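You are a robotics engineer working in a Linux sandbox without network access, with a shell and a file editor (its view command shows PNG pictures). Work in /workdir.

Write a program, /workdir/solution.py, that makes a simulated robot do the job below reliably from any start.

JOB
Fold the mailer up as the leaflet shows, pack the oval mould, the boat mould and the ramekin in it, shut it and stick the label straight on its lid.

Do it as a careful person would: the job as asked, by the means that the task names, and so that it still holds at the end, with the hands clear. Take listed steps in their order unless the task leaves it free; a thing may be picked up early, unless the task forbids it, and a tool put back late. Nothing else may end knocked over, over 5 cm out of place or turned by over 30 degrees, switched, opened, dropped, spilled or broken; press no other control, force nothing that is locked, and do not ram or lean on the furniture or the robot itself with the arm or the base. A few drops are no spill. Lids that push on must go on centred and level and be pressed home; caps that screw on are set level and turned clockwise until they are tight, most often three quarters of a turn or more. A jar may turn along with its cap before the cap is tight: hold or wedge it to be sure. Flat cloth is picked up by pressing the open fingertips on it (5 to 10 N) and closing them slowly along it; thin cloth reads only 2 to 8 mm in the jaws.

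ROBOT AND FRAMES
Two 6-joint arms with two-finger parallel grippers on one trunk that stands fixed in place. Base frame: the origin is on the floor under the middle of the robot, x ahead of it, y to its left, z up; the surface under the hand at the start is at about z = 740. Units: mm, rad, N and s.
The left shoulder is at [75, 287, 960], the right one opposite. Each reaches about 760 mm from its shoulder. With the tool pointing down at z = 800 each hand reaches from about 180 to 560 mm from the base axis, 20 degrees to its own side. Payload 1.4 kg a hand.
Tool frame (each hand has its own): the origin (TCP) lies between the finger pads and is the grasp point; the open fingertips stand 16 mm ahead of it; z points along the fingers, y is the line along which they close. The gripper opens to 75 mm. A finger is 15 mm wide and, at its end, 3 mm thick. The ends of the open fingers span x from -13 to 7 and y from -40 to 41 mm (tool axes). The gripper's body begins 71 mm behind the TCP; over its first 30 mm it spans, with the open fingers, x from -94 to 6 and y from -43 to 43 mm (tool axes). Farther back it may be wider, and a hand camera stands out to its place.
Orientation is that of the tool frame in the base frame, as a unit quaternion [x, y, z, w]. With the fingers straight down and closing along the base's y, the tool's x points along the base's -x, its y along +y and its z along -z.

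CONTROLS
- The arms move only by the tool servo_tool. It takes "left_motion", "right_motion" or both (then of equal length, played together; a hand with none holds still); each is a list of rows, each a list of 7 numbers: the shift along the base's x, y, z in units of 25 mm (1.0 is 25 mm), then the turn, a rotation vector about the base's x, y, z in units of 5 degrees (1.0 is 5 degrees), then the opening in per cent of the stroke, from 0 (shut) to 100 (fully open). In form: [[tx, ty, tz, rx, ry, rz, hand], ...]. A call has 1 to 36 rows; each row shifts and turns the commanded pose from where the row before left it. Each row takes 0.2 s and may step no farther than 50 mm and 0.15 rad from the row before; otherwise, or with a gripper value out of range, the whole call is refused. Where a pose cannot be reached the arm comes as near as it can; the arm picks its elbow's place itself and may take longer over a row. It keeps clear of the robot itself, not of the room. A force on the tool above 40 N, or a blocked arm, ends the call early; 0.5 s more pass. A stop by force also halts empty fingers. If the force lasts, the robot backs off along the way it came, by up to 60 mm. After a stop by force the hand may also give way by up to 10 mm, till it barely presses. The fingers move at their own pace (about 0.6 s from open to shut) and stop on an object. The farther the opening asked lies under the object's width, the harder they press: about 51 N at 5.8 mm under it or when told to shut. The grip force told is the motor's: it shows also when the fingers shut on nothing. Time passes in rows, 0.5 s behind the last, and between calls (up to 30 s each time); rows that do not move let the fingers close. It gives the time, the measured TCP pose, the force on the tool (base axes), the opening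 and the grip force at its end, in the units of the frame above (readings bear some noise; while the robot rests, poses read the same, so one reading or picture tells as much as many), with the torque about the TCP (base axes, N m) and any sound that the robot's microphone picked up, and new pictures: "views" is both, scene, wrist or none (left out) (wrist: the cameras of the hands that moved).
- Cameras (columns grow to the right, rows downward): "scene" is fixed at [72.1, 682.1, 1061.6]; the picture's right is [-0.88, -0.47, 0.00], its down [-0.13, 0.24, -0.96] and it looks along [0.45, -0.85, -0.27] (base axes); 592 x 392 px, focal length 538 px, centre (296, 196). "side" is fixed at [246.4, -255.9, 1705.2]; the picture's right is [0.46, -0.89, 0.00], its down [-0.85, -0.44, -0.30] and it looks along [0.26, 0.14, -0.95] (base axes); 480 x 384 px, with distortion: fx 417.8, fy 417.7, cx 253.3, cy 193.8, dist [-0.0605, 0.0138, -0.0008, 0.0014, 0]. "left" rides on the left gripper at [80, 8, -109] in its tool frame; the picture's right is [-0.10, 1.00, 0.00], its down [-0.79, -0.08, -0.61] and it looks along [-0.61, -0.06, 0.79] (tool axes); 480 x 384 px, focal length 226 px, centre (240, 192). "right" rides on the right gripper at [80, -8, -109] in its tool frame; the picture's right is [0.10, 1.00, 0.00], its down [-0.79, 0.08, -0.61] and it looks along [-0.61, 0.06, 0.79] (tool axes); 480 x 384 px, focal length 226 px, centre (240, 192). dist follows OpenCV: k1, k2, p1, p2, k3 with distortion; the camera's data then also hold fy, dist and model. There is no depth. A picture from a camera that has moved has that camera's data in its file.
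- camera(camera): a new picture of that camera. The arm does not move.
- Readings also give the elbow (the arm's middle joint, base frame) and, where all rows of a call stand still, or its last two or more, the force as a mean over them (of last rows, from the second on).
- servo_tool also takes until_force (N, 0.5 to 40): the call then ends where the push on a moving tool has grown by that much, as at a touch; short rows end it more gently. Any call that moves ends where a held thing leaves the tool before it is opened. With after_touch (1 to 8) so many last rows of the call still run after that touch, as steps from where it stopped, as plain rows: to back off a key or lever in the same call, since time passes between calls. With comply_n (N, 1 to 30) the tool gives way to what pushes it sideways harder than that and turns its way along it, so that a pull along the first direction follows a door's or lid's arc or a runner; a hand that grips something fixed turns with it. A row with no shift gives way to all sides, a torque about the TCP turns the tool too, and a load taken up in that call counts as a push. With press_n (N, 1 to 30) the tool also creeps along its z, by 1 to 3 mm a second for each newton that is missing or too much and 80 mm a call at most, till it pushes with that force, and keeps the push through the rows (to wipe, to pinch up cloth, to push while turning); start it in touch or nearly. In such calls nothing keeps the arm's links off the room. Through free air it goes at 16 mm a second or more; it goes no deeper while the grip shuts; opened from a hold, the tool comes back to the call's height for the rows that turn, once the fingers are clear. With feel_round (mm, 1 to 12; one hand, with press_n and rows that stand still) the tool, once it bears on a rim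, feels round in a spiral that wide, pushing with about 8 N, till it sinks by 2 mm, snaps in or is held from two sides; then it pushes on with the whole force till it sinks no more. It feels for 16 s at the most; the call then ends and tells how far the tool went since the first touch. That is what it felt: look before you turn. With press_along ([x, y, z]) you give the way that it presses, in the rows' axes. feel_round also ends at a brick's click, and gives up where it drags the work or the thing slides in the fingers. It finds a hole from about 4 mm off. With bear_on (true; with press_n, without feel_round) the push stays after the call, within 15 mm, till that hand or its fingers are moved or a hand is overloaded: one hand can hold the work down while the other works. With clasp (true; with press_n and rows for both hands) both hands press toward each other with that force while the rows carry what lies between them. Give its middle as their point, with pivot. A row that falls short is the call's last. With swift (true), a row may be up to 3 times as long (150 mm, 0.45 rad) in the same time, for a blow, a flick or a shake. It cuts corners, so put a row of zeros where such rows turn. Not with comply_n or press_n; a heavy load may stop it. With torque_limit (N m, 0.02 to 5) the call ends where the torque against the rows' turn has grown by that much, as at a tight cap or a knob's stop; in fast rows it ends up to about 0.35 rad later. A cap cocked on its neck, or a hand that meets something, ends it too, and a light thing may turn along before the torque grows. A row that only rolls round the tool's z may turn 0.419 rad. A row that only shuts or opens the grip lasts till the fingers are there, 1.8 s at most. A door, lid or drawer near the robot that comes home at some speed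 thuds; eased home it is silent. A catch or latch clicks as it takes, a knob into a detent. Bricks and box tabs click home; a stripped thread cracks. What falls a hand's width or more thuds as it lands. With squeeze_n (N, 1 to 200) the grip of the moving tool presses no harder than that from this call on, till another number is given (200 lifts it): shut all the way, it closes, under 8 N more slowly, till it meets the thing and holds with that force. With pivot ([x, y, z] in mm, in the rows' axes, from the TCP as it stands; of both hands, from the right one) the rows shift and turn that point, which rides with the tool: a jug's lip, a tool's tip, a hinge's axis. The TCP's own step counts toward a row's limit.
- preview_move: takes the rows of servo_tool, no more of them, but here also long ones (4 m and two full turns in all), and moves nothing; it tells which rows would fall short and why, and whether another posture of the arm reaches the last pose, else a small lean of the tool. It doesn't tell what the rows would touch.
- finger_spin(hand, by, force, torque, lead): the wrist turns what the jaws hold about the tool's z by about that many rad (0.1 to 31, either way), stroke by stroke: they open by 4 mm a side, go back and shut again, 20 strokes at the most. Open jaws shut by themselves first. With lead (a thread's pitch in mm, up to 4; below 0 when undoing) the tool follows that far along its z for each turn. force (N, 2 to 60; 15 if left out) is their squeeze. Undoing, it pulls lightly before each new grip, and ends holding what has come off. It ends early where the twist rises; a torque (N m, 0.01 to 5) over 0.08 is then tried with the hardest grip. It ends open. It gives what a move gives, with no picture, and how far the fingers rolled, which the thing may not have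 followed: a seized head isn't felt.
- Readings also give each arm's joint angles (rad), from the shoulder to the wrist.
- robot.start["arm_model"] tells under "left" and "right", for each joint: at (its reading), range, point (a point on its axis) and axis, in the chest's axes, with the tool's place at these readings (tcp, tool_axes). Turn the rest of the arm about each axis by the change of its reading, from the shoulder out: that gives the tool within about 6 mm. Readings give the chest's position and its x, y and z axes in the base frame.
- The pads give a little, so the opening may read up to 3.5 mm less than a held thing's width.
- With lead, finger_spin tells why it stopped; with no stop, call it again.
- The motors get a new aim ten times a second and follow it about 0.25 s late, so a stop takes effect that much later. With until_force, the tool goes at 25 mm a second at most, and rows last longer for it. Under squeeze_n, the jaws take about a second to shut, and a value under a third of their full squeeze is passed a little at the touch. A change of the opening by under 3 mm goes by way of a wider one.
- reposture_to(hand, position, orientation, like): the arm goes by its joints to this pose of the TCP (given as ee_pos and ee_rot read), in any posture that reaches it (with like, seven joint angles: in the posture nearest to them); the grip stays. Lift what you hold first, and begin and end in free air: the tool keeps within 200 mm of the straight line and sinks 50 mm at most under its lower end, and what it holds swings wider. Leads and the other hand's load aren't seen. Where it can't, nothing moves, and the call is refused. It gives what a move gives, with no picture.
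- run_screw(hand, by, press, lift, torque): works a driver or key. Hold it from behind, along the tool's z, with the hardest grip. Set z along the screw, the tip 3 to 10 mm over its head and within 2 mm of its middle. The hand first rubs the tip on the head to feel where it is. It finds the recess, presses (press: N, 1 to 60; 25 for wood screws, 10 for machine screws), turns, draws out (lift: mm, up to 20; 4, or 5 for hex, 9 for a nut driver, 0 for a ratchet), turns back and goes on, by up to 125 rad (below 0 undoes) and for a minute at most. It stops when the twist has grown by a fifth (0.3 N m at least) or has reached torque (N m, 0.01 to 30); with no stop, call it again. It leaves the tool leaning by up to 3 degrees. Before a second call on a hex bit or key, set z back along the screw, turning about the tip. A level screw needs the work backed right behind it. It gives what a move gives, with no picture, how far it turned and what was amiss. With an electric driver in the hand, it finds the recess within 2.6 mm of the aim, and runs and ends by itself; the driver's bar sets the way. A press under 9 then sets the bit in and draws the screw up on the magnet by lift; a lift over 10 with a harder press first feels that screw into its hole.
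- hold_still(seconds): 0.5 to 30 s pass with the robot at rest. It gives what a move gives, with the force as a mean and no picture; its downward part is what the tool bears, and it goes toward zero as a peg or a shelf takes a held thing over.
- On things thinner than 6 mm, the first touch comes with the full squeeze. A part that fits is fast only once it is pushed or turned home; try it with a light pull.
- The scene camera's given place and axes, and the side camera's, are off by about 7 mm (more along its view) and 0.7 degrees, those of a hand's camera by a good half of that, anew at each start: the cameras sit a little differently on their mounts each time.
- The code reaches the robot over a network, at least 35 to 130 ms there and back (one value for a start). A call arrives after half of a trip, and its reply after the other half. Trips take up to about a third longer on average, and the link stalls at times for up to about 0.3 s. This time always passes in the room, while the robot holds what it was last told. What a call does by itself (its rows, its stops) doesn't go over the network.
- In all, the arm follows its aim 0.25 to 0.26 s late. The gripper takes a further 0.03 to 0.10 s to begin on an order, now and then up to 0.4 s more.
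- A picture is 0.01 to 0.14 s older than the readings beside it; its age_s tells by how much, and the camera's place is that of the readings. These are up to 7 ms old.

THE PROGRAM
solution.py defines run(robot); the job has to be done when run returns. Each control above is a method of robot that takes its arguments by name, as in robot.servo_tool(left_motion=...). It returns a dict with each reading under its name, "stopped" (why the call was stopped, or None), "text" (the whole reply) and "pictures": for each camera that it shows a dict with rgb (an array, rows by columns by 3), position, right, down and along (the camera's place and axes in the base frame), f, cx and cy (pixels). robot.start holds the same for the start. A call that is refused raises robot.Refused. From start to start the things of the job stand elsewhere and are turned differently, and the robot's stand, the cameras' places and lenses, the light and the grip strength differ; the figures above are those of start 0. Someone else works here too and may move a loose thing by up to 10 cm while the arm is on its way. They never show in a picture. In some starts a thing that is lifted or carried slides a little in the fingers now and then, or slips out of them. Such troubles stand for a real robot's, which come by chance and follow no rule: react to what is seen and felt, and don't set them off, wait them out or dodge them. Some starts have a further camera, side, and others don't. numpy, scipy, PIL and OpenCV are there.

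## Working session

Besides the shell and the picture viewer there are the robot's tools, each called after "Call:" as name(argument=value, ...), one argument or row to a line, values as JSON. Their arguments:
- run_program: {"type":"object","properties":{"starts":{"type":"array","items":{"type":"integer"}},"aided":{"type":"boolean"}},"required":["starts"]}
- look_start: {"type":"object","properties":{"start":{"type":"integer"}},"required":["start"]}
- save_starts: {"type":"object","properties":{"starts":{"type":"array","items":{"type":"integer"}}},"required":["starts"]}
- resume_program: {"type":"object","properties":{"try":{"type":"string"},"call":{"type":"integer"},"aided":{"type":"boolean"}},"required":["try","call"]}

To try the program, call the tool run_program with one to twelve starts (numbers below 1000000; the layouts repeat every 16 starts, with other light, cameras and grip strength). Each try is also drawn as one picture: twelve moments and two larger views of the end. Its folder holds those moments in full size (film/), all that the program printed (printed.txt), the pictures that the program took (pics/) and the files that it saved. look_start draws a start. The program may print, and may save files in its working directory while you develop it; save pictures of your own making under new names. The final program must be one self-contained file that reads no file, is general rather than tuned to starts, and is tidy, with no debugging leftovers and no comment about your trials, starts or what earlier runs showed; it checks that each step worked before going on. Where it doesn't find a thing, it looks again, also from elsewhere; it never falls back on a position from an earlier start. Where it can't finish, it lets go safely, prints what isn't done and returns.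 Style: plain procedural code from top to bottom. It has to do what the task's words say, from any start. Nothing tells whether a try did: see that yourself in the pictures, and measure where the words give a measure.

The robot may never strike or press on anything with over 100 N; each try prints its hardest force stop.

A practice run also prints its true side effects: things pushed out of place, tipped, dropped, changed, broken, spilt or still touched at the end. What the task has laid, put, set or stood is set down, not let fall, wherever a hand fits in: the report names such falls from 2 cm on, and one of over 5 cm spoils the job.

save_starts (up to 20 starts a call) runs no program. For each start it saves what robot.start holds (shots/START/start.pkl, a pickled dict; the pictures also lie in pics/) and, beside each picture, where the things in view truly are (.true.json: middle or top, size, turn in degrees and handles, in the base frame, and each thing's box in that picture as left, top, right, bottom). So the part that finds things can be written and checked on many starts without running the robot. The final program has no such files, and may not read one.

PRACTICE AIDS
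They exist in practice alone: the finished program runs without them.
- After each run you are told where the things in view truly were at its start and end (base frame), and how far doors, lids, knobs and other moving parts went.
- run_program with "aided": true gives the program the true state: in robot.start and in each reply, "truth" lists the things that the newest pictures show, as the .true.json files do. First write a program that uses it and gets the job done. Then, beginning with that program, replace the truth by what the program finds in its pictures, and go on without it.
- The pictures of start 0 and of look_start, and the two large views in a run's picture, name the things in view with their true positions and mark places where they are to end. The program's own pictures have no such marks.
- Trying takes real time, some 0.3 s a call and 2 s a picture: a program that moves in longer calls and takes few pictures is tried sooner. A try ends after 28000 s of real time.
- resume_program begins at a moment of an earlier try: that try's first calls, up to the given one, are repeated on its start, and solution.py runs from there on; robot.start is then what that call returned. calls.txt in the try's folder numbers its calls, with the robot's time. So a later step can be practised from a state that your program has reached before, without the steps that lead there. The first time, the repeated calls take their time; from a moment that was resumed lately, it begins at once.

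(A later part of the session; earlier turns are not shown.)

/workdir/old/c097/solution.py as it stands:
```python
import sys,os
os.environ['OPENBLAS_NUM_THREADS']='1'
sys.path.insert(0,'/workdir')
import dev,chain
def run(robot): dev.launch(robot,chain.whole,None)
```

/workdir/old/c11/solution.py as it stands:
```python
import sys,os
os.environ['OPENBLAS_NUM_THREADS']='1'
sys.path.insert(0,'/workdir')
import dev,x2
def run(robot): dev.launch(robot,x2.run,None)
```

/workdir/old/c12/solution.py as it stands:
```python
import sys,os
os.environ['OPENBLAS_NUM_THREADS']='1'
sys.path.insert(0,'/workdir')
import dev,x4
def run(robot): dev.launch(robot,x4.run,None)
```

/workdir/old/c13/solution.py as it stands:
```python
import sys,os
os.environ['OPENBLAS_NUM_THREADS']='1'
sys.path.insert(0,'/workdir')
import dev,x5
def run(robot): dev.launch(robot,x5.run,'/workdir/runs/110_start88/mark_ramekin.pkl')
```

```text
truly, at the start (base frame, mm): mailer middle [446.0, -3.0, 741.0], turned -92.0 degrees; oval mould middle [504.0, -376.0, 749.0], turned -16.0 degrees; mailer inside top [450.0, -3.0, 743.0], turned -92.0 degrees; boat mould middle [445.0, 265.0, 748.0], turned 95.0 degrees; ramekin middle [641.0, 185.0, 751.0], turned 122.0 degrees; label middle [591.0, -348.0, 815.0], turned -102.0 degrees; mailer left front ear middle [371.0, 107.0, 741.0], turned to -0.0 degrees (shut 90.0, open 0.0); mailer front wall middle [366.0, 0.0, 741.0], turned to 0.0 degrees (shut 90.0, open 0.0); mailer left outer wall middle [450.0, 115.0, 741.0], turned to -0.0 degrees (shut 90.0, open 0.0); mailer left wall top middle [451.0, 147.0, 741.0], turned to -0.0 degrees (shut 90.0, open 0.0); mailer left inner wall middle [452.0, 178.0, 741.0], turned to -0.0 degrees (shut 90.0, open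 0.0); mailer right front ear middle [364.0, -108.0, 741.0], turned to -0.0 degrees (shut 90.0, open 0.0); mailer right wall top middle [442.0, -153.0, 741.0], turned to -0.0 degrees (shut 90.0, open 0.0); mailer right inner wall middle [441.0, -184.0, 741.0], turned to -0.0 degrees (shut 90.0, open 0.0); mailer right outer wall middle [443.0, -120.0, 741.0], turned to -0.0 degrees (shut 90.0, open 0.0); mailer left back ear middle [529.0, 102.0, 741.0], turned to 0.0 degrees (shut 90.0, open 0.0)
truly, at the end (base frame, mm): mailer middle [399.0, -18.0, 741.0], turned -87.0 degrees; oval mould middle [405.0, 27.0, 752.0], turned 102.0 degrees; mailer inside top [403.0, -18.0, 743.0], turned -87.0 degrees; boat mould middle [408.0, -64.0, 751.0], turned 73.0 degrees; ramekin middle [417.0, -23.0, 754.0], turned 34.0 degrees; label middle [398.0, -40.0, 799.0], turned -88.0 degrees; mailer right wall top middle [404.0, -103.0, 799.0], turned to 93.2 degrees (shut 90.0, open 0.0); mailer right front ear middle [373.0, -105.0, 770.0], turned to 89.4 degrees (shut 90.0, open 0.0); mailer right outer wall middle [404.0, -106.0, 771.0], turned to 89.5 degrees (shut 90.0, open 0.0); mailer right lid wing middle [404.0, -94.0, 776.0], turned to 92.0 degrees (shut 90.0, open 0.0); mailer right inner wall middle [404.0, -99.0, 771.0], turned to 86.1 degrees (shut 90.0, open 0.0); mailer right back ear middle [432.0, -102.0, 769.0], turned to 89.5 degrees (shut 90.0, open 0.0); mailer left wall top middle [395.0, 67.0, 799.0], turned to 93.4 degrees (shut 90.0, open 0.0); plain silver cup middle [418.0, 350.0, 753.0], turned -128.0 degrees; mailer lid middle [400.0, -18.0, 797.0], turned to 91.3 degrees (shut 90.0, open 0.0); mailer front wall middle [346.0, -21.0, 770.0], turned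 to 86.3 degrees (shut 90.0, open 0.0)
truly, parts that move: mailer left front ear turns from 90 (shut) to 0 (open) degrees: -0 at the start, -78.8 to 165 on the way, 89.4 at the end; mailer front wall turns from 90 (shut) to 0 (open) degrees: 0 at the start, 0 to 161.4 on the way, 86.3 at the end; mailer left outer wall turns from 90 (shut) to 0 (open) degrees: -0 at the start, -0.2 to 90.5 on the way, 89.5 at the end; mailer left wall top turns from 90 (shut) to 0 (open) degrees: -0 at the start, -0 to 99.2 on the way, 93.4 at the end; mailer left inner wall turns from 90 (shut) to 0 (open) degrees: -0 at the start, -0.1 to 108.9 on the way, 85.9 at the end; mailer right front ear turns from 90 (shut) to 0 (open) degrees: -0 at the start, -78.8 to 163.7 on the way, 89.4 at the end; mailer right wall top turns from 90 (shut) to 0 (open) degrees: -0 at the start, -0 to 99.2 on the way, 93.2 at the end; mailer right inner wall turns from 90 (shut) to 0 (open) degrees: -0 at the start, -0.1 to 107.9 on the way, 86.1 at the end
The mailer is folded, packed, shut and labelled.

start 182: the program ran to its end; ended at 1351 s after 761 calls; force stops 1, the hardest at 40 N; side effects: none; picture: runs/123_start182/film.png
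truly, at the start (base frame, mm): mailer middle [393.0, -22.0, 741.0], turned -92.0 degrees; oval mould middle [298.0, -469.0, 749.0], turned -139.0 degrees; mailer inside top [397.0, -22.0, 743.0], turned -92.0 degrees; boat mould middle [447.0, 225.0, 748.0], turned 81.0 degrees; ramekin middle [594.0, 95.0, 753.0], turned -46.0 degrees; label middle [503.0, -381.0, 815.0], turned -74.0 degrees; fluted gold cup middle [394.0, 450.0, 753.0], turned -154.0 degrees; plain silver cup middle [318.0, 450.0, 753.0], turned -154.0 degrees; fluted gold cup middle [394.0, 525.0, 753.0], turned -167.0 degrees; plain silver cup middle [318.0, 525.0, 753.0], turned -167.0 degrees; mailer right inner wall middle [386.0, -203.0, 741.0], turned to 0.0 degrees (shut 90.0, open 0.0); mailer right wall top middle [387.0, -171.0, 741.0], turned to 0.0 degrees (shut 90.0, open 0.0); mailer right outer wall middle [388.0, -139.0, 741.0], turned to -0.0 degrees (shut 90.0, open 0.0); mailer right front ear middle [310.0, -126.0, 741.0], turned to -0.0 degrees (shut 90.0, open 0.0); fluted gold cup middle [394.0, 375.0, 753.0], turned -141.0 degrees; plain silver cup middle [318.0, 375.0, 753.0], turned -141.0 degrees
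truly, at the end (base frame, mm): mailer middle [392.0, -32.0, 741.0], turned -87.0 degrees; oval mould middle [399.0, 12.0, 752.0], turned -78.0 degrees; mailer inside top [396.0, -32.0, 743.0], turned -87.0 degrees; boat mould middle [403.0, -82.0, 751.0], turned 77.0 degrees; ramekin middle [410.0, -40.0, 754.0], turned -165.0 degrees; label middle [395.0, -52.0, 799.0], turned -88.0 degrees; mailer right wall top middle [396.0, -117.0, 799.0], turned to 93.1 degrees (shut 90.0, open 0.0); mailer right front ear middle [365.0, -119.0, 771.0], turned to 89.4 degrees (shut 90.0, open 0.0); plain silver cup middle [318.0, 300.0, 753.0], turned -128.0 degrees; mailer right outer wall middle [397.0, -121.0, 771.0], turned to 89.5 degrees (shut 90.0, open 0.0); mailer right lid wing middle [397.0, -108.0, 776.0], turned to 92.3 degrees (shut 90.0, open 0.0); mailer right inner wall middle [396.0, -114.0, 771.0], turned to 86.1 degrees (shut 90.0, open 0.0); fluted gold cup middle [394.0, 300.0, 753.0], turned -128.0 degrees; plain silver cup middle [318.0, 375.0, 753.0], turned -141.0 degrees; mailer left wall top middle [388.0, 53.0, 799.0], turned to 94.4 degrees (shut 90.0, open 0.0); mailer lid middle [392.0, -32.0, 797.0], turned to 91.0 degrees (shut 90.0, open 0.0)
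truly, parts that move: mailer right inner wall turns from 90 (shut) to 0 (open) degrees: 0 at the start, 0 to 109.4 on the way, 86.1 at the end; mailer right wall top turns from 90 (shut) to 0 (open) degrees: 0 at the start, 0 to 98.9 on the way, 93.1 at the end; mailer right outer wall turns from 90 (shut) to 0 (open) degrees: -0 at the start, -0 to 90.4 on the way, 89.5 at the end; mailer right front ear turns from 90 (shut) to 0 (open) degrees: -0 at the start, -74.9 to 164.1 on the way, 89.4 at the end; mailer left front ear turns from 90 (shut) to 0 (open) degrees: -0 at the start, -74.9 to 164.3 on the way, 89.4 at the end; mailer left inner wall turns from 90 (shut) to 0 (open) degrees: -0 at the start, -0.1 to 109 on the way, 84.9 at the end; mailer left wall top turns from 90 (shut) to 0 (open) degrees: -0 at the start, -0 to 97.1 on the way, 94.4 at the end; mailer left outer wall turns from 90 (shut) to 0 (open) degrees: -0 at the start, -0.2 to 90.5 on the way, 89.5 at the end
The mailer is folded, packed, shut and labelled.

start 190: the program ran to its end; ended at 1272 s after 733 calls; force stops 1, the hardest at 40 N; side effects: none; picture: runs/123_start190/film.png
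truly, at the start (base frame, mm): mailer middle [436.0, -7.0, 741.0], turned -84.0 degrees; oval mould middle [444.0, -297.0, 749.0], turned -34.0 degrees; mailer inside top [440.0, -7.0, 743.0], turned -84.0 degrees; boat mould middle [524.0, 210.0, 748.0], turned -6.0 degrees; ramekin middle [393.0, 255.0, 751.0], turned 132.0 degrees; label middle [542.0, -271.0, 815.0], turned -78.0 degrees; mailer right front ear middle [368.0, -121.0, 741.0], turned to -0.0 degrees (shut 90.0, open 0.0); mailer left inner wall middle [419.0, 174.0, 741.0], turned to -0.0 degrees (shut 90.0, open 0.0); mailer left wall top middle [422.0, 142.0, 741.0], turned to -0.0 degrees (shut 90.0, open 0.0); mailer left front ear middle [347.0, 92.0, 741.0], turned to -0.0 degrees (shut 90.0, open 0.0); mailer left outer wall middle [425.0, 110.0, 741.0], turned to -0.0 degrees (shut 90.0, open 0.0); mailer right wall top middle [450.0, -156.0, 741.0], turned to -0.0 degrees (shut 90.0, open 0.0); mailer right inner wall middle [453.0, -187.0, 741.0], turned to -0.0 degrees (shut 90.0, open 0.0); mailer right outer wall middle [447.0, -124.0, 741.0], turned to -0.0 degrees (shut 90.0, open 0.0); mailer front wall middle [356.0, -15.0, 741.0], turned to 0.0 degrees (shut 90.0, open 0.0); mailer left back ear middle [504.0, 108.0, 741.0], turned to 0.0 degrees (shut 90.0, open 0.0)
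truly, at the end (base frame, mm): mailer middle [383.0, 51.0, 741.0], turned -87.0 degrees; oval mould middle [386.0, 94.0, 752.0], turned -79.0 degrees; mailer inside top [387.0, 51.0, 743.0], turned -87.0 degrees; boat mould middle [387.0, 0.0, 751.0], turned -96.0 degrees; ramekin middle [396.0, 42.0, 754.0], turned -41.0 degrees; label middle [384.0, 26.0, 799.0], turned -86.0 degrees; mailer left wall top middle [378.0, 136.0, 799.0], turned to 94.0 degrees (shut 90.0, open 0.0); mailer left front ear middle [346.0, 134.0, 771.0], turned to 89.4 degrees (shut 90.0, open 0.0); mailer left outer wall middle [377.0, 139.0, 771.0], turned to 89.5 degrees (shut 90.0, open 0.0); mailer left lid wing middle [379.0, 127.0, 776.0], turned to 91.7 degrees (shut 90.0, open 0.0); mailer left inner wall middle [378.0, 132.0, 771.0], turned to 85.3 degrees (shut 90.0, open 0.0); mailer left back ear middle [406.0, 137.0, 769.0], turned to 89.5 degrees (shut 90.0, open 0.0); mailer lid middle [383.0, 51.0, 797.0], turned to 91.3 degrees (shut 90.0, open 0.0); mailer right wall top middle [388.0, -34.0, 799.0], turned to 93.4 degrees (shut 90.0, open 0.0); mailer front wall middle [329.0, 47.0, 770.0], turned to 84.8 degrees (shut 90.0, open 0.0); mailer tuck flap middle [334.0, 48.0, 769.0], turned to 88.1 degrees (shut 90.0, open 0.0)
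truly, parts that move: mailer right front ear turns from 90 (shut) to 0 (open) degrees: -0 at the start, -78.8 to 163.2 on the way, 89.4 at the end; mailer left inner wall turns from 90 (shut) to 0 (open) degrees: -0 at the start, -0.1 to 110.6 on the way, 85.3 at the end; mailer left wall top turns from 90 (shut) to 0 (open) degrees: -0 at the start, -0 to 98.5 on the way, 94 at the end; mailer left front ear turns from 90 (shut) to 0 (open) degrees: -0 at the start, -78.8 to 164.4 on the way, 89.4 at the end; mailer left outer wall turns from 90 (shut) to 0 (open) degrees: -0 at the start, -0.2 to 90.4 on the way, 89.5 at the end; mailer right wall top turns from 90 (shut) to 0 (open) degrees: -0 at the start, -0 to 98.5 on the way, 93.4 at the end; mailer right inner wall turns from 90 (shut) to 0 (open) degrees: -0 at the start, -0.1 to 107.8 on the way, 85.9 at the end; mailer right outer wall turns from 90 (shut) to 0 (open) degrees: -0 at the start, -0 to 90.3 on the way, 89.5 at the end
The mailer is folded, packed, shut and labelled.
```

View /workdir/runs/123_start194/film.png

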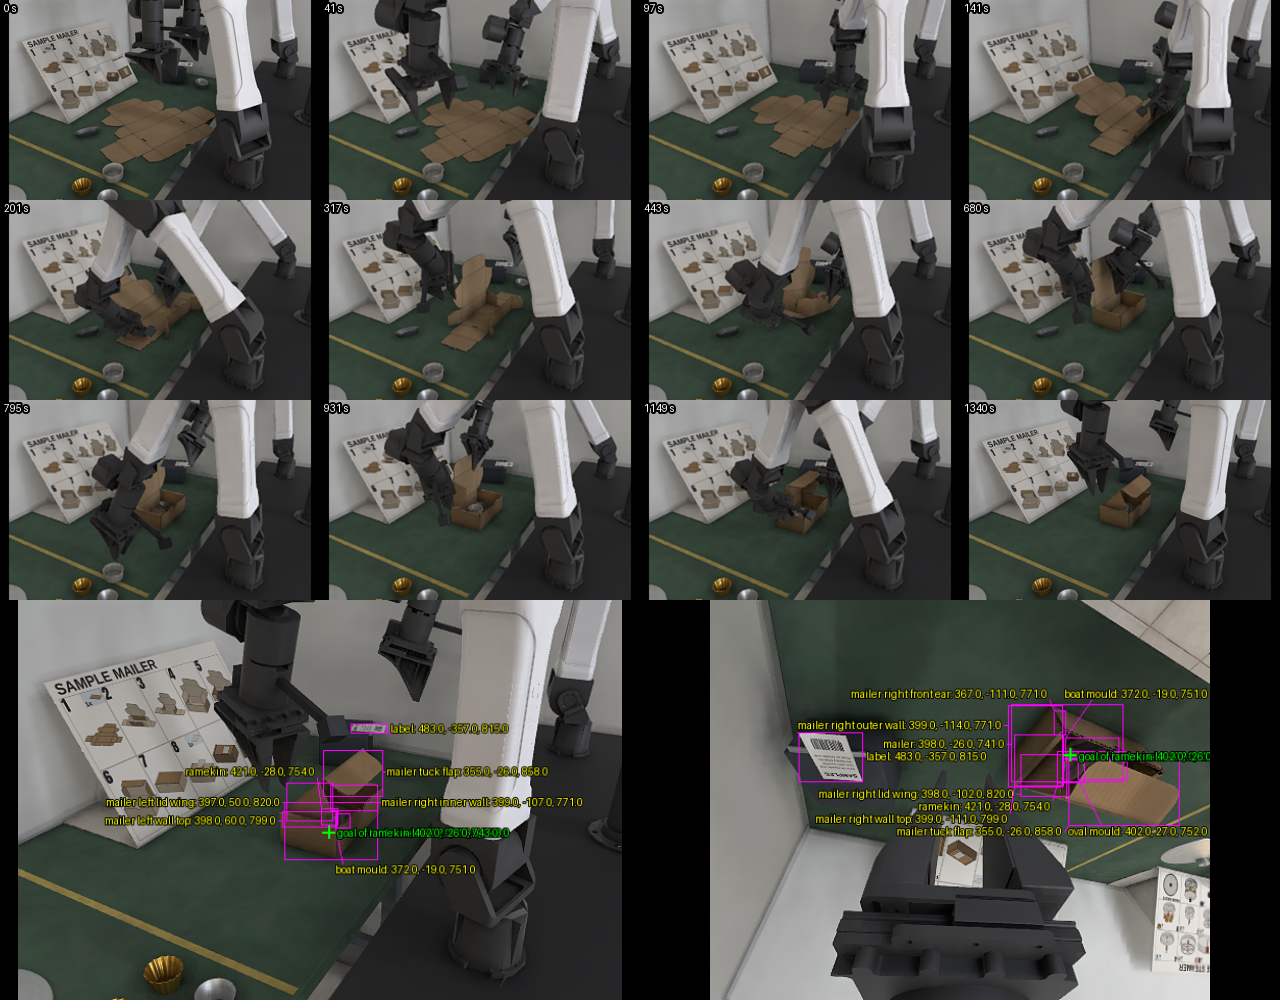

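```bash
cd /workdir && ls runs/123_start194/pics | grep png | tail -45 | tr '\n' ' '; echo; ls runs/123_start196/pics | grep png | tail -25 | tr '\n' ' '; echo; grep -n "cannot be held down" -B40 -A10 solution.py | head -150; grep -n "^def " solution.py | tail -60
```

```text
312_left.png 320_left.png 328_right.png 339_right.png 376_right.png 384_right.png 391_right.png 394_right.png 399_right.png 410_left.png 414_right.png 429_right.png 434_left.png 438_left.png 441_left.png 444_left.png 459_left.png 462_left.png 467_left.png 478_right.png 482_left.png 493_left.png 497_left.png 500_left.png 504_left.png 513_right.png 517_left.png 531_left.png 558_right.png 566_left.png 583_left.png 591_left.png 598_right.png 616_right.png 622_left.png 639_left.png 654_right.png 667_right.png 692_left.png 705_right.png 725_right.png 760_right.png 765_left.png 782_left.png 795_left.png 
515_right.png 519_left.png 538_left.png 542_left.png 545_left.png 548_left.png 562_right.png 566_left.png 582_left.png 601_right.png 609_left.png 626_left.png 633_left.png 643_right.png 660_right.png 666_left.png 678_right.png 692_right.png 727_right.png 739_right.png 743_right.png 754_right.png 758_left.png 769_left.png 790_left.png 
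2039-    n = min(2.5, push(robot, h, [rear_key(lam, 85, ramp(lam, [5, 42], [-5, -18]), 75, 1) for lam in (5, 24, 42)], 1.5,
2040-                      side=1, most=4.5, slack=5))
2041-    curl = [rear_key(42, 85, -18, 75, n),
2042-            rear_key(42, 85, -18, 48, n)] + [roof_key(lam, f, n) for lam, f in ((42, 60), (43, 76), (45, 92), (48, 106),
2043-                                                                                (52, 116), (59, 116), (67, 112))]
2044-    if at_box(h, 1)[0] > 5 or not steer(robot, h, curl, 1, 18):
2045-        back_off(robot, h, 75)
2046-        return False
2047-    keys = [roof_key(67, 112, n), rear_key(71, 70, 15, 45, n + 1), rear_key(78, 70, -8, 50, n + 2),
2048-            rear_key(93, 72, -15, 50, 9)]
2049-    for a, b in zip(keys, keys[1:]):
2050-        run_keys(robot, h, a, b, side=1, step=6)
2051-    run_keys(robot, h, rear_key(85, 72, -15, 50), rear_key(60, 72, -10, 50), key((10, 45, 90), [-10, 130, 170], 40),
2052-             side=1, step=15)
2053-    return True
2054-
2055-
2056-STRIP = key((10, 45, 0), [0, 82, 64], 9.5)  # bears on top of a side wall
2057-
2058-
2059-def hold_strip(robot, h, x=0):
2060-    """Bear down on top of a side wall, which the lower fingertip first finds by pushing the box a little."""
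2061-    feel = key(STRIP[:3], [x, 85, 50], 30)
2062-    k = offset(STRIP, x)
2063-    over = offset(k, 0, 6.5, 11)
2064-    for _ in range(3):
2065-        locate(robot, h, 60 if S['ang'].get('lid', 0) < 10 else 300)
2066-        run_keys(robot, h, key((15, 40, 0), [-20, 170, 150], 30), offset(feel, 0, 45, 40), offset(feel, y=18), side=1,
2067-                 step=20, tol=1.5)
2068-        run_keys(robot, h, offset(feel, y=18), loaded(feel, (0, -1, 0)), side=1, step=4, still=2)
2069-        S['box'] = shifted(S['box'], from_box([0, SIDE[h] * (at_box(h, 1)[1] - 89.7), 0]))
2070-        run_keys(robot, h, offset(over, 0, 0, 2, 20), offset(over, 0, 4, 4), over, side=-1, still=2, tol=1)
2071-        run_keys(robot, h, over, k, loaded(k, (0, -1, -4)), loaded(k, (0, -2, -10)), side=-1, step=4, still=2)
2072-        if 55 < at_box(h, -1)[2] < 69 and at_box(h, -1)[1] < 88:
2073-            k[3:6] = at_box(h, -1)
2074-            run_keys(robot, h, loaded(k, (0, -2, -10)), loaded(k, (0, -2.5, -24)), side=-1, still=2)
2075-            if at_box(h, -1)[2] > 50 and not S['r']['stopped']:
2076-                return
2077-        let_strip(robot, h)
2078-        k = offset(STRIP, x)
2079:    raise RuntimeError('the box cannot be held down')
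2080-
2081-
2082-def let_strip(robot, h):
2083-    """Lift the hand off the side wall."""
2084-    k = np.r_[STRIP[:3], at_box(h, -1), STRIP[6:]]
2085-    run_keys(robot, h, loaded(k, (0, 0, -10)), offset(k, z=4), offset(k, 0, 3, 8, 22), offset(k, 0, 15, 28, 22),
2086-             offset(STRIP, 0, 60, 60, 22), side=-1, step=15)
2087-    run_keys(robot, h, OUT)
2088-
2089-
2004:def twist_flap(robot, h):
2015:def rear_key(lam, r, back, w, n=0, N=0, f=0):
2023:def roof_key(lam, f, n=0):
2032:def shut(robot, h):
2059:def hold_strip(robot, h, x=0):
2082:def let_strip(robot, h):
2090:def fold_wing(robot, h):
2101:def fold_wings(robot):
2117:def bend_flap(robot, h):
2130:def reopen(robot, h):
2143:def gaping():
2150:def stays_shut(robot):
2166:def shut_lid(robot):
2194:def grasp(h, name, back, side, along):
2210:def ease(h, T):
2219:def holds(h, name, B, slants):
2226:def swept(P, poses):
2231:def parking(h, name, ways, poses, need):
2261:def best_ways(ways):
2266:def lookouts(h, p, dist):
2273:def seek_mould(robot, h, name):
2288:def pick(robot, h, name, B, G):
2314:def holding(robot, h, name):
2323:def release(robot, h, w):
2330:def park(robot, h, name, poses):
2350:def seat_pose(h, name):
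2362:def box_below(robot, h):
2368:def stow(robot, h, name, G):
2400:def packed(name):
2412:def gather(robot, h):
2429:def pack_one(robot, name):
2444:def pack_moulds(robot):
2469:def find_things(views):
2484:def survey(robot):
2497:def choose_places():
2506:def blend(A, B, t):
2511:def clear_way(robot):
2525:def see_blank(robot, h):
2538:def drag_hold(h, poses):
2546:def drag(robot, goal, F=10):
2576:def straighten(robot):
2589:def prepare(robot):
2602:def rub_key(t, N, steep):
2608:def lift_key(t):
2616:def held_key(t, w):
2625:def unpin(robot):
2631:def touch_edge(robot, k, N):
2638:def lift_base(robot, N):
2657:def prefold(robot):
2685:def pinch_pose(B, x, z, y=0):
2691:def label_place():
2696:def arc(a):
2701:def seek_label(robot):
2713:def take_label(robot):
2738:def see_label(robot, due, least):
2747:def lay_label(robot):
2787:def stick_label(robot):
2806:def let_go(robot):
2817:def withdraw(robot):
2824:def run(robot):
```

```bash
cd /workdir && python3 -c "
from PIL import Image, ImageDraw
fs=[('194',n) for n in ['459_left','462_left','467_left','478_right','482_left','504_left','513_right','517_left','558_right','667_right','760_right']]+[('196','566_left')]
W=Image.new('RGB',(480*4,384*3))
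for i,(s,n) in enumerate(fs):
    im=Image.open(f'runs/123_start{s}/pics/{n}.png').convert('RGB')
    ImageDraw.Draw(im).text((5,5),s+' '+n,fill=(255,255,0))
    W.paste(im,(480*(i%4),384*(i//4)))
W.save('check_194.png')
"; sed -n 2284,2466p solution.py; awk 'NR>=1' runs/123_start194/calls.txt | sed -n 405,450p | cut -c1-200
```

```text
                return B
    raise RuntimeError('the ' + name + ' is not to be seen')


def pick(robot, h, name, B, G):
    """Take hold of a mould; tells whether it is in the fingers."""
    travel(robot, h, raised(B @ G, 90), PINCH)
    for d in (35, 0):
        seen, share = fit_mould(tinted(look(robot, h)), name, B, (14, 9, 5, 3, 2))
        if share < 0.4 or np.linalg.norm((seen - B)[:3, 3]) > (20 if d else 9):
            go(robot, h, raised(B @ G, 90))
            return False
        B = S['moulds'][name] = shifted(B,
                                        (seen - B)[:3, 3]) if name == 'ramekin' or reach(h, seen @ G) is None else seen
        go(robot, h, raised(B @ G, max(d, 9)), step=12, tol=2)
    for tol in (1.6, 1.8, 2.1, 2.5):
        go(robot, h, raised(B @ G, 9), B @ G, step=3, still=3)
        if np.linalg.norm(miss(h)) < tol:
            break
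    a, b = MOULDS[name][:2]
    jaw(robot, h, 0)
    S[h]['taken'] = B @ G
    S[h]['load'] = [[*at(inv(G), [x, y, 10]), 12] for x in (12 - a, a - 12) for y in (12 - b, b - 12)]
    go(robot, h, raised(B @ G, 35), step=10)
    if holding(robot, h, name):
        return True
    S.setdefault('missed', []).append(at(B @ G, [0, 0, -100]))
    return False


def holding(robot, h, name):
    """Tells whether the mould is still held; if not, the hand opens and rises."""
    if 1 < S['r'][h + '_width'] < 8:
        return True
    S['moulds'][name] = planar(*tip(h)[:2], 0)
    release(robot, h, PINCH)
    return False


def release(robot, h, w):
    """Open the fingers and rise."""
    jaw(robot, h, w)
    S[h]['load'] = []
    go(robot, h, raised(S[h]['aim'], 20), raised(S[h]['aim'], 70), step=12)


def park(robot, h, name, poses):
    """Put a mould aside, where the blank will not come and where it is easily taken up."""
    ways = holds(h, name, S['moulds'][name], SLANTS)
    fair = [w for w in ways[:20] if w[0] > 2]
    found = parking(h, name, best_ways(ways), poses,
                    7) or parking(h, name, fair, poses, 7) or parking(h, name, fair, poses, 2)
    if not found:
        raise RuntimeError('there is no place to put the ' + name + ' aside')
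    B, G, place = found
    if not pick(robot, h, name, B, G):
        return
    travel(robot, h, raised(place @ G, 35))
    if not holding(robot, h, name):
        return
    go(robot, h, raised(place @ G, 8), step=10, tol=2)
    go(robot, h, place @ G, step=4, learn=False)
    release(robot, h, PINCH)
    S['moulds'][name] = place


def seat_pose(h, name):
    """A mould's pose as it is set down in the box."""
    _, x, y, _ = SEATS[name]
    s = SIDE[h]
    B = S['box'] @ shifted(np.eye(4), [x, y, THICK])
    if name == 'ramekin':
        return B @ turned(-90 * s)
    Rm = rotation([np.radians(10) * s, 0, 0])
    foot = np.array([0, -s * (MOULDS[name][1] - 5), 0])
    return B @ pose(Rm, foot - Rm @ foot)


def box_below(robot, h):
    """Tells whether the hand sees the box where it is thought to stand."""
    share, B = sight_box(look(robot, h))[:2]
    return share > 0.35 and apart(B, S['box']) < 15


def stow(robot, h, name, G):
    """Carry the held mould over the side wall, well clear of it and of the lid, and set it on the box's floor."""
    s = SIDE[h]

    def over(z, y=0, x=0):
        return shifted(seat_pose(h, name) @ G, from_box([x, y, z]))

    beside = s * 150 - SEATS[name][2]
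    travel(robot, h, over(92, beside, -12))
    for again in range(3):
        locate(robot, OTHER[h], 45, 9)
        if again:
            observe(robot, h)
        if not holding(robot, h, name):
            return False
        go(robot, h, over(92, beside, -12), over(92, s * 12, -12), step=20)
        if again == 2 or box_below(robot, h):
            break
        go(robot, h, over(92, beside, -12), step=20)
    go(robot, h, over(72, s * 12), step=10)
    tin = name != 'ramekin'
    go(robot, h, over(32, s * 3 * tin), step=10, tol=1.5)
    go(robot, h, over(6), step=6, tol=1)
    go(robot, h, over(0), step=3, learn=False)
    jaw(robot, h, 16 if tin else 11)
    S[h]['load'] = []
    aside = -s * 17 * tin
    go(robot, h, over(0, aside), over(6, aside / 2), over(20, aside / 2), over(80), step=5, learn=False)
    go(robot, h, over(80, s * 12), over(80, beside + s * 60), step=25)
    return True


def packed(name):
    """How much of a mould's seat in the box looks grey in the latest view of the box."""
    v = tinted(S['view'])
    C = inv(S['box']) @ v['C']
    rim = mould_points(name)[:72]
    P = np.concatenate([rim * [k, k, 1] for k in (0.3, 0.6, 0.9)]) + [*SEATS[name][1:3], THICK]
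    u = project(C, P)
    k = np.clip(np.int32(u), 0, [479, 383])
    shown = (np.abs(on_plane(C, u, 61)[:, :2]) < [48, 78]).all(1) & (v['mask'][k[:, 1], k[:, 0]] == 0)
    return v['grey'][k[shown, 1], k[shown, 0]].sum() / max(shown.sum(), 20)


def gather(robot, h):
    """Draw the two tins back from the front wall and in from the side walls, to leave room for the lid's flap and
    wings.
    """
    for out, start, end in ((14, 49, 24), (28, -62, -53)):

        def spot(x, y, z):
            return key((22, out, 90), [x, y * SIDE[h], z])

        middle = (start + 2 * end) / 3
        run_keys(robot, h, spot(5, start, 95), spot(5, start, 35), step=15, tol=2)
        run_keys(robot, h, spot(5, start, 35), spot(5, start, 12), step=8, tol=2)
        run_keys(robot, h, spot(5, start, 12), spot(39, start, 12), step=6, tol=2)
        run_keys(robot, h, spot(39, start, 12), spot(14, start, 12), spot(14, end, 12), step=6, tol=2)
        run_keys(robot, h, spot(14, end, 12), spot(12, middle, 20), spot(8, middle, 95), step=12)


def pack_one(robot, name):
    """Find one mould and pack it, if need be after setting it down the right way round."""
    h = SEATS[name][0]
    for again in range(8):
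        score, B, G = holds(h, name, seek_mould(robot, h, name), SEATS[name][3])[0]
        if score < (2 if again else 3):
            park(robot, h, name, [S['box']])
        elif pick(robot, h, name, B, G) and stow(robot, h, name, G):
            locate(robot, h)
            if packed(name) > 0.15:
                del S['moulds'][name]
                return
    raise RuntimeError('the ' + name + ' cannot be packed')


def pack_moulds(robot):
    """Pack the three things."""
    S['work'] = shifted(S['work'], [22, 10, 0])
    carry(robot, LEFT, S['work'])
    ungrip(robot, LEFT)
    S['standing'] = True
    run_keys(robot, LEFT, OUT)
    locate(robot, RIGHT)
    for name in SEATS:
        if name == 'boat':
            locate(robot, LEFT)
        pack_one(robot, name)
    gather(robot, LEFT)
    run_keys(robot, LEFT, OUT)


# ----------------------------------------------------------------------------------------------------------------------
# Getting ready: finding the things and straightening the blank
# ----------------------------------------------------------------------------------------------------------------------

# a hand and the place on the table at which it looks
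LOOKOUTS = [(RIGHT, 480, -340), (LEFT, 450, 230), (RIGHT, 520, -200), (LEFT, 500, 60), (RIGHT, 400, -420),
            (LEFT, 330, 280)]
405 722.4 s servo_tool
406 723.4 s servo_tool
407 725.6 s servo_tool
408 728.3 s servo_tool
409 729.4 s hold_still
410 729.4 s camera
411 732.9 s servo_tool
412 734.0 s hold_still
413 734.0 s camera
414 735.9 s servo_tool
415 737.1 s servo_tool
416 738.2 s servo_tool
417 739.3 s hold_still
418 739.4 s camera
419 740.8 s servo_tool
420 742.8 s servo_tool
421 745.2 s servo_tool
422 746.2 s servo_tool
423 747.8 s servo_tool
424 750.4 s servo_tool
425 751.4 s servo_tool
426 753.2 s servo_tool
427 754.3 s hold_still
428 754.3 s camera
429 757.1 s servo_tool
430 760.1 s servo_tool
431 761.2 s hold_still
432 761.3 s camera
433 763.7 s servo_tool
434 765.5 s servo_tool
435 767.3 s servo_tool
436 768.5 s servo_tool
437 769.8 s servo_tool
438 775.2 s servo_tool
439 778.5 s servo_tool
440 781.0 s servo_tool
441 782.8 s servo_tool
442 783.9 s hold_still
443 784.0 s camera
444 785.7 s servo_tool
445 789.0 s servo_tool
446 790.1 s hold_still
447 790.2 s camera
448 792.5 s servo_tool
449 793.5 s hold_still
450 793.6 s camera
```

View /workdir/check_194.png

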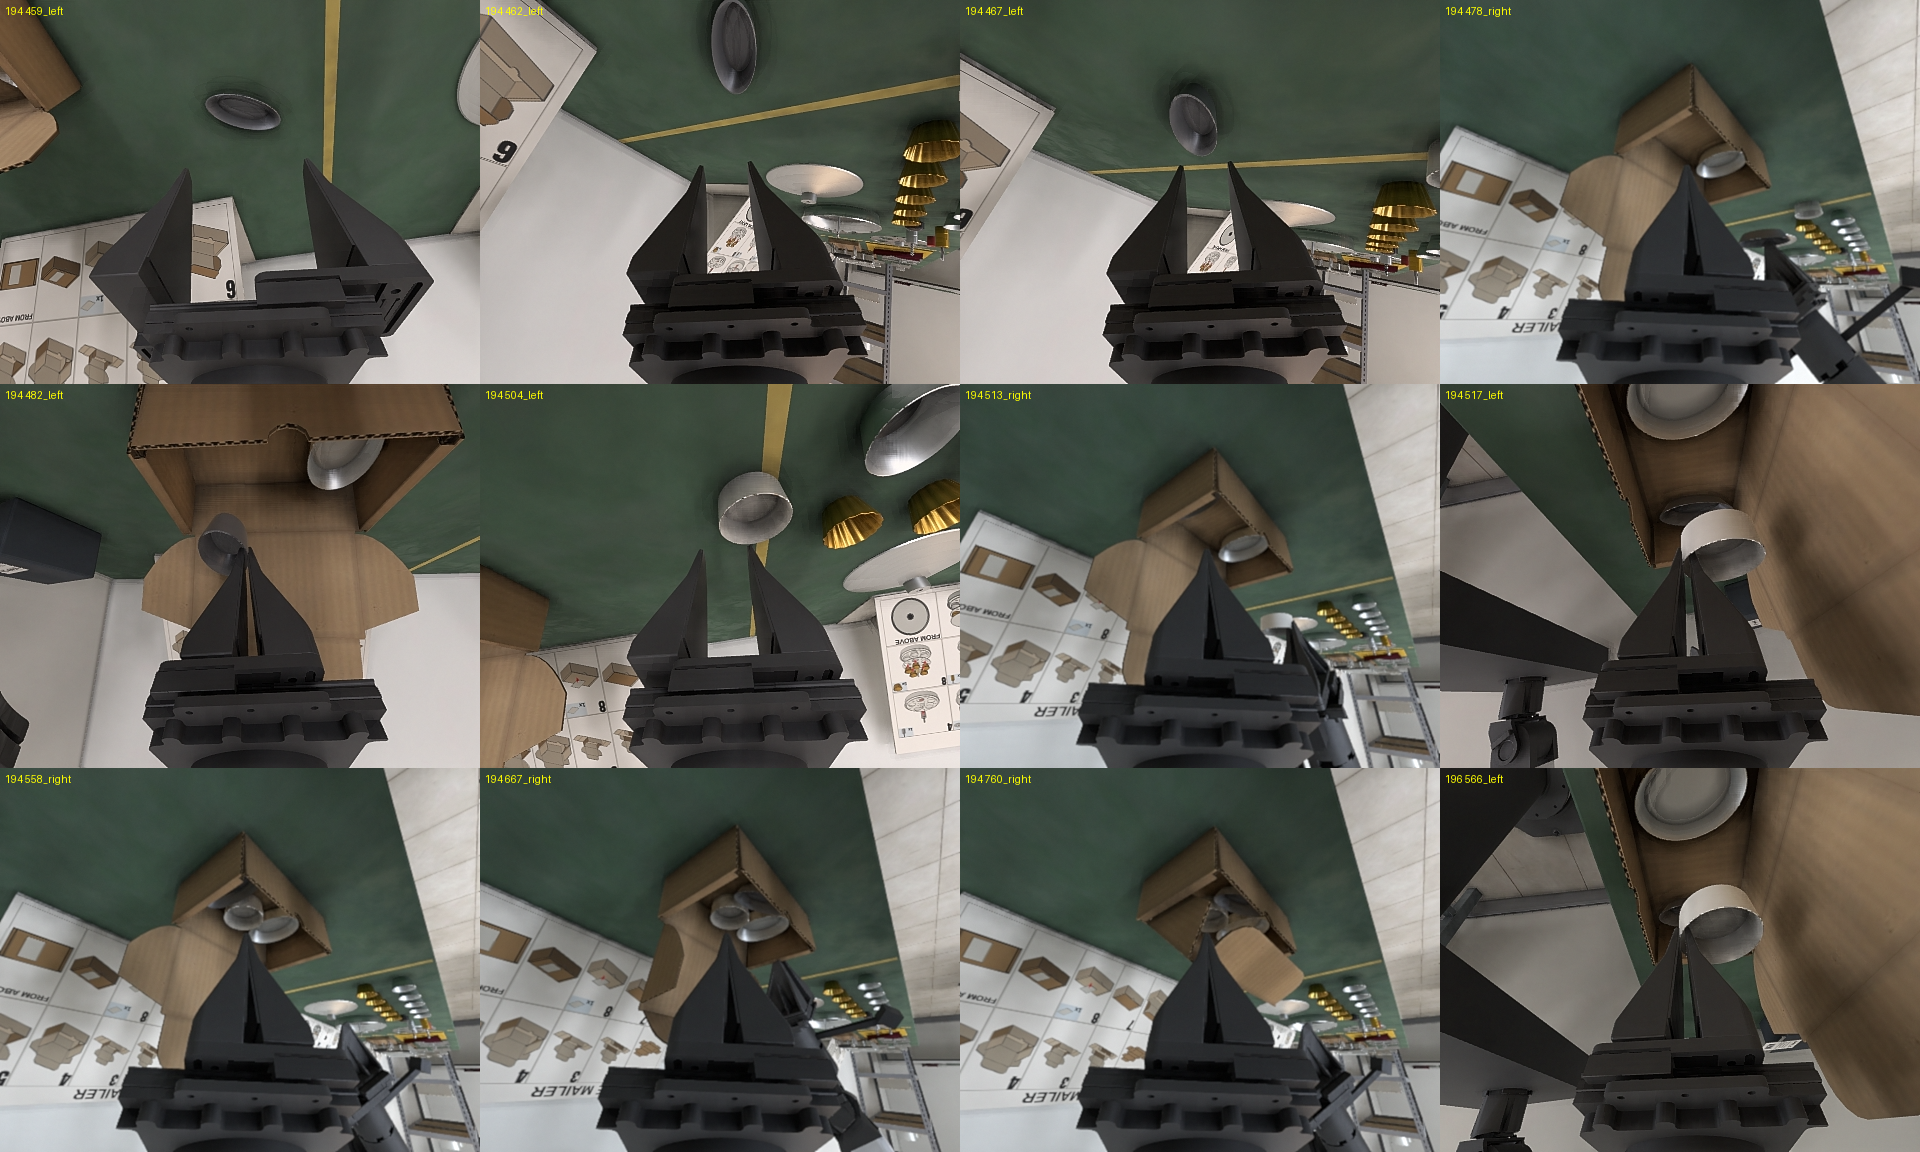

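```bash
cd /workdir && python3 -c "
from PIL import Image, ImageDraw
fs=[('194',n) for n in ['566_left','583_left','591_left','598_right','616_right','622_left','639_left','654_right','667_right','692_left','705_right']]+[('196','609_left')]
W=Image.new('RGB',(480*4,384*3))
for i,(s,n) in enumerate(fs):
    im=Image.open(f'runs/123_start{s}/pics/{n}.png').convert('RGB')
    ImageDraw.Draw(im).text((5,5),s+' '+n,fill=(255,255,0))
    W.paste(im,(480*(i%4),384*(i//4)))
W.save('check_194b.png')
"; sed -n 1925,2014p solution.py; sed -n 2090,2186p solution.py; grep -n camera runs/123_start194/calls.txt | tail -20
```

```text
    grid = np.linspace(first, last + 30, 30)

    def bearing(p):
        return np.degrees(np.arctan2(-(p - hinge)[0], (p - hinge)[1])) % 360

    table = np.unwrap([bearing(keyat(t)[3:6]) for t in grid], period=360)
    table -= 360 * (table[0] > 180)
    goal = first
    for i in range(24):
        S['box'] = true_pose(o) @ S[o]['rel']
        p = at_box(h, -1)
        a = np.interp((bearing(p) + 90) % 360 - 90, table, grid)
        if a > last - 5 and goal == last:
            return
        if i:
            N = np.clip(N + np.clip((goal - a - 4) / 8, -1, 1), 2.5, 9)
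        goal = min(a + 20, last)
        S[h]['F'] = np.zeros(3)
        tr = [key_pose(h, loaded(keyat(t), keyat(t)[7:] * N), -1) for t in ((a + goal) / 2, goal, goal)]
        play(robot, {h: tr, o: [steady(o, 4, 0.8 * F[:3] * [1, 1, 0], at(T, F[3:]))[0] for T, _, F in tr]})
    raise RuntimeError('a wing of the lid does not bend')


def wing_key(w):
    """The fingertip behind a wing of the lid at the angle w; the other finger comes to back the lid."""
    c, s = cos_sin(w)
    r = ramp(w, [100, 150], [36, 33])
    d = r * s - ramp(w, [0, 45, 90, 135], [8, 6, 3, 1.5]) * c
    y = 77 + r * c + ramp(w, [0, 90, 150], [0, 4, 2]) * s
    gap = ramp(w, [50, 85], [0, d + 8]) if w < 85 else d + ramp(w, [85, 150, 175], [8, 4, -4])
    return key((0, ramp(w, [80, 150], [55, 74]), 90), lid_point(0, 47, d, y), max(gap, 0), (-c, -s, 0))


def bend_wing(robot, h):
    """Bend a wing flat against the lid, so that it springs back to square."""
    k = unloaded(wing_key(-28))
    o = OTHER[h]
    run_keys(robot, h, key((5, 45, 80), [30, 190, 150]), offset(k, 0, 45, 25), k, side=-1, step=20, tol=3)
    run_keys(robot, h, k, unloaded(wing_key(5)), side=-1)
    creep(robot, h, wing_key, lid_point(0, 47, 0, 77), 0, 145, 2.5)
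    play(robot, {h: key_track(h, [loaded(wing_key(w), wing_key(w)[7:] * N) for w, N in ((145, 3), (160, 2), (175, 0))],
                              side=-1, still=2), o: steady(o, 4)})
    run_keys(robot, h, *[unloaded(wing_key(w)) for w in (175, 150, 120, 100)],
             offset(unloaded(wing_key(100)), 0, 60, 25), side=-1, step=15)


TOP = key((2, 35, 90), lid_point(0, 84, 0, 42))  # pinches the upright lid above its wings


def grip_top(robot, h):
    """Pinch the lid above its wings."""
    for _ in range(3):
        run_keys(robot, h, key((5, 40, 70), [30, 170, 210], 60), offset(TOP, 0, 55, 80, 60), offset(TOP, w=60), step=20,
                 tol=3)
        run_keys(robot, h, offset(TOP, w=60), offset(TOP, w=15), TOP, still=3)
        if on_card(h):
            return
        ungrip_top(robot, h)
        observe(robot, h)
    raise RuntimeError('the fingers miss the lid')


def ungrip_top(robot, h):
    """Let go of the top of the lid."""
    k = np.r_[TOP[:3], at_box(h), 0, 0, 0, 0]
    run_keys(robot, h, k, offset(k, w=30), offset(k, 0, 55, 80, 30), key((5, 40, 70), [20, 170, 210], 30), step=25)


def flap_point(lam, f, rho, off, y):
    """A point rho along the tuck flap and off behind it, the lid being tipped by lam and the flap bent by f."""
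    c, s = cos_sin(f)
    return lid_point(lam, 100.9 + rho * c + off * s, rho * s - off * c, y)


def twist_key(lam, f, w=0, rho=14):
    """The fingers that pinch the tuck flap."""
    return key((lam + f, 25, 90), flap_point(lam, f, rho, 0, 25), w)


def twist_flap(robot, h):
    """Pinch the tuck flap and bend it forward by turning the hand."""
    f = S['ang'].get('flap', 0)
    run_keys(robot, h, offset(twist_key(0, f, 50, 70), y=35), twist_key(0, f, 50), step=20, tol=2)
    run_keys(robot, h, twist_key(0, f, 50), twist_key(0, f, 15), twist_key(0, f), still=3)
    for a, b in (((0, f), (-15, 55 + f / 2)), ((-15, 55 + f / 2), (-35, 114))):
        run_keys(robot, h, loaded(twist_key(*a), (0, 0, -2)), loaded(twist_key(*b), (0, 0, -2)), still=4)
    run_keys(robot, h, twist_key(-35, 114), twist_key(-24, 88), twist_key(-8, 61))
    run_keys(robot, h, twist_key(-8, 61), twist_key(-8, 61, 30), offset(twist_key(-8, 61, 30, 75), y=28), step=15)


def fold_wing(robot, h):
    """Fold a wing of the lid, which the other hand holds."""
    observe(robot, h)
    for _ in range(3):
        take_lid(robot, OTHER[h])
        bend_wing(robot, h)
        if observe(robot, h, **{'wing' + h[0].upper(): 93}) < 15:
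            return
    raise RuntimeError('a wing of the lid does not stay in')


def fold_wings(robot):
    """Fold both of the lid's wings in."""
    locate(robot, RIGHT)
    grip_top(robot, RIGHT)
    fold_wing(robot, LEFT)
    ungrip_top(robot, RIGHT)
    run_keys(robot, RIGHT, OUT)
    locate(robot, LEFT)
    grip_top(robot, LEFT)
    fold_wing(robot, RIGHT)
    ungrip_top(robot, LEFT)


OVER = key((10, 35, 80), [45, 150, 235], 50)  # stands by above the upright lid


def bend_flap(robot, h):
    """Bend the tuck flap till it stays at about sixty degrees."""
    for _ in range(3):
        run_keys(robot, h, OUT, OVER, step=25)
        twist_flap(robot, h)
        run_keys(robot, h, key((30, 30, 80), [-40, 150, 220]), step=25)
        short = observe(robot, h, flap=58)
        if short < 25:
            return
        S['ang']['flap'] = max(58 - short, 0)
    raise RuntimeError('the tuck flap does not stay bent')


def reopen(robot, h):
    """Push a lid that has sprung half open back till it stands upright."""

    def spot(x, z, y=-12):
        return key((0, 38, 90), [x, y, z])

    run_keys(robot, h, OUT, spot(-105, 160, 130), spot(-105, 160), spot(-105, 82), step=20)
    run_keys(robot, h, spot(-105, 82), spot(-70, 85),
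             *[loaded(spot(*p), (1.5, 0, 0)) for p in ((-35, 110), (5, 135), (42, 150))], step=10)
    run_keys(robot, h, spot(42, 150), spot(-35, 150), spot(-35, 160, 130), OUT, step=20)
    S['ang']['lid'] = 0


def gaping():
    """Tells whether the moulds show within the outline of the shut box in the latest view of it."""
    v = tinted(S['view'])
    _, _, ang, C = S['fit']
    return v['grey'][cv2.erode(silhouette(C, ang), np.ones((7, 7))) > v['mask']].mean() > 0.015


def stays_shut(robot):
    """Press on the lid's front, harder while it stands proud; tells whether it is home."""
    above = key((10, 35, 90), [-30, 0, 150])
    for h, N in ((RIGHT, 6), (LEFT, 18), (RIGHT, 26), (LEFT, 26)):
        short = observe(robot, h, lid=90, flap=90, wingL=90, wingR=90, back=88)
        if gaping():
            return False
        run_keys(robot, h, OUT, above, step=25)
        press(robot, h, above[:3], above[3:5], N, z=60)
        proud = at_box(h)[2] - 60
        run_keys(robot, h, offset(above, z=-80), above, OUT, step=25)
        if short < 12 and proud < 7:
            return True
    return False


def shut_lid(robot):
    """Bend the tuck flap and shut the lid, while the left hand holds the box down."""
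    for again, x in enumerate((0, -14, 0, -22)):
        hold_strip(robot, LEFT, x)
        observe(robot, RIGHT)
        if again:
            reopen(robot, RIGHT)
        bend_flap(robot, RIGHT)
        run_keys(robot, RIGHT, OUT, offset(OVER, 35, w=25), step=25)
        pressed = shut(robot, RIGHT)
        let_strip(robot, LEFT)
        if pressed and stays_shut(robot):
            return
        S['ang'].update(lid=55 if pressed else 20, flap=50)
    raise RuntimeError('the lid does not stay shut')


# ----------------------------------------------------------------------------------------------------------------------
# Packing the moulds
# ----------------------------------------------------------------------------------------------------------------------

462:462 811.2 s camera
466:466 818.1 s camera
479:479 840.9 s camera
505:505 885.9 s camera
513:513 900.6 s camera
530:530 928.5 s camera
537:537 940.0 s camera
544:544 953.7 s camera
561:561 981.2 s camera
567:567 992.2 s camera
584:584 1022.3 s camera
598:598 1047.2 s camera
611:611 1077.3 s camera
635:635 1117.2 s camera
648:648 1141.2 s camera
667:667 1188.8 s camera
701:701 1248.2 s camera
706:706 1254.8 s camera
722:722 1282.9 s camera
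735:735 1307.9 s camera
```

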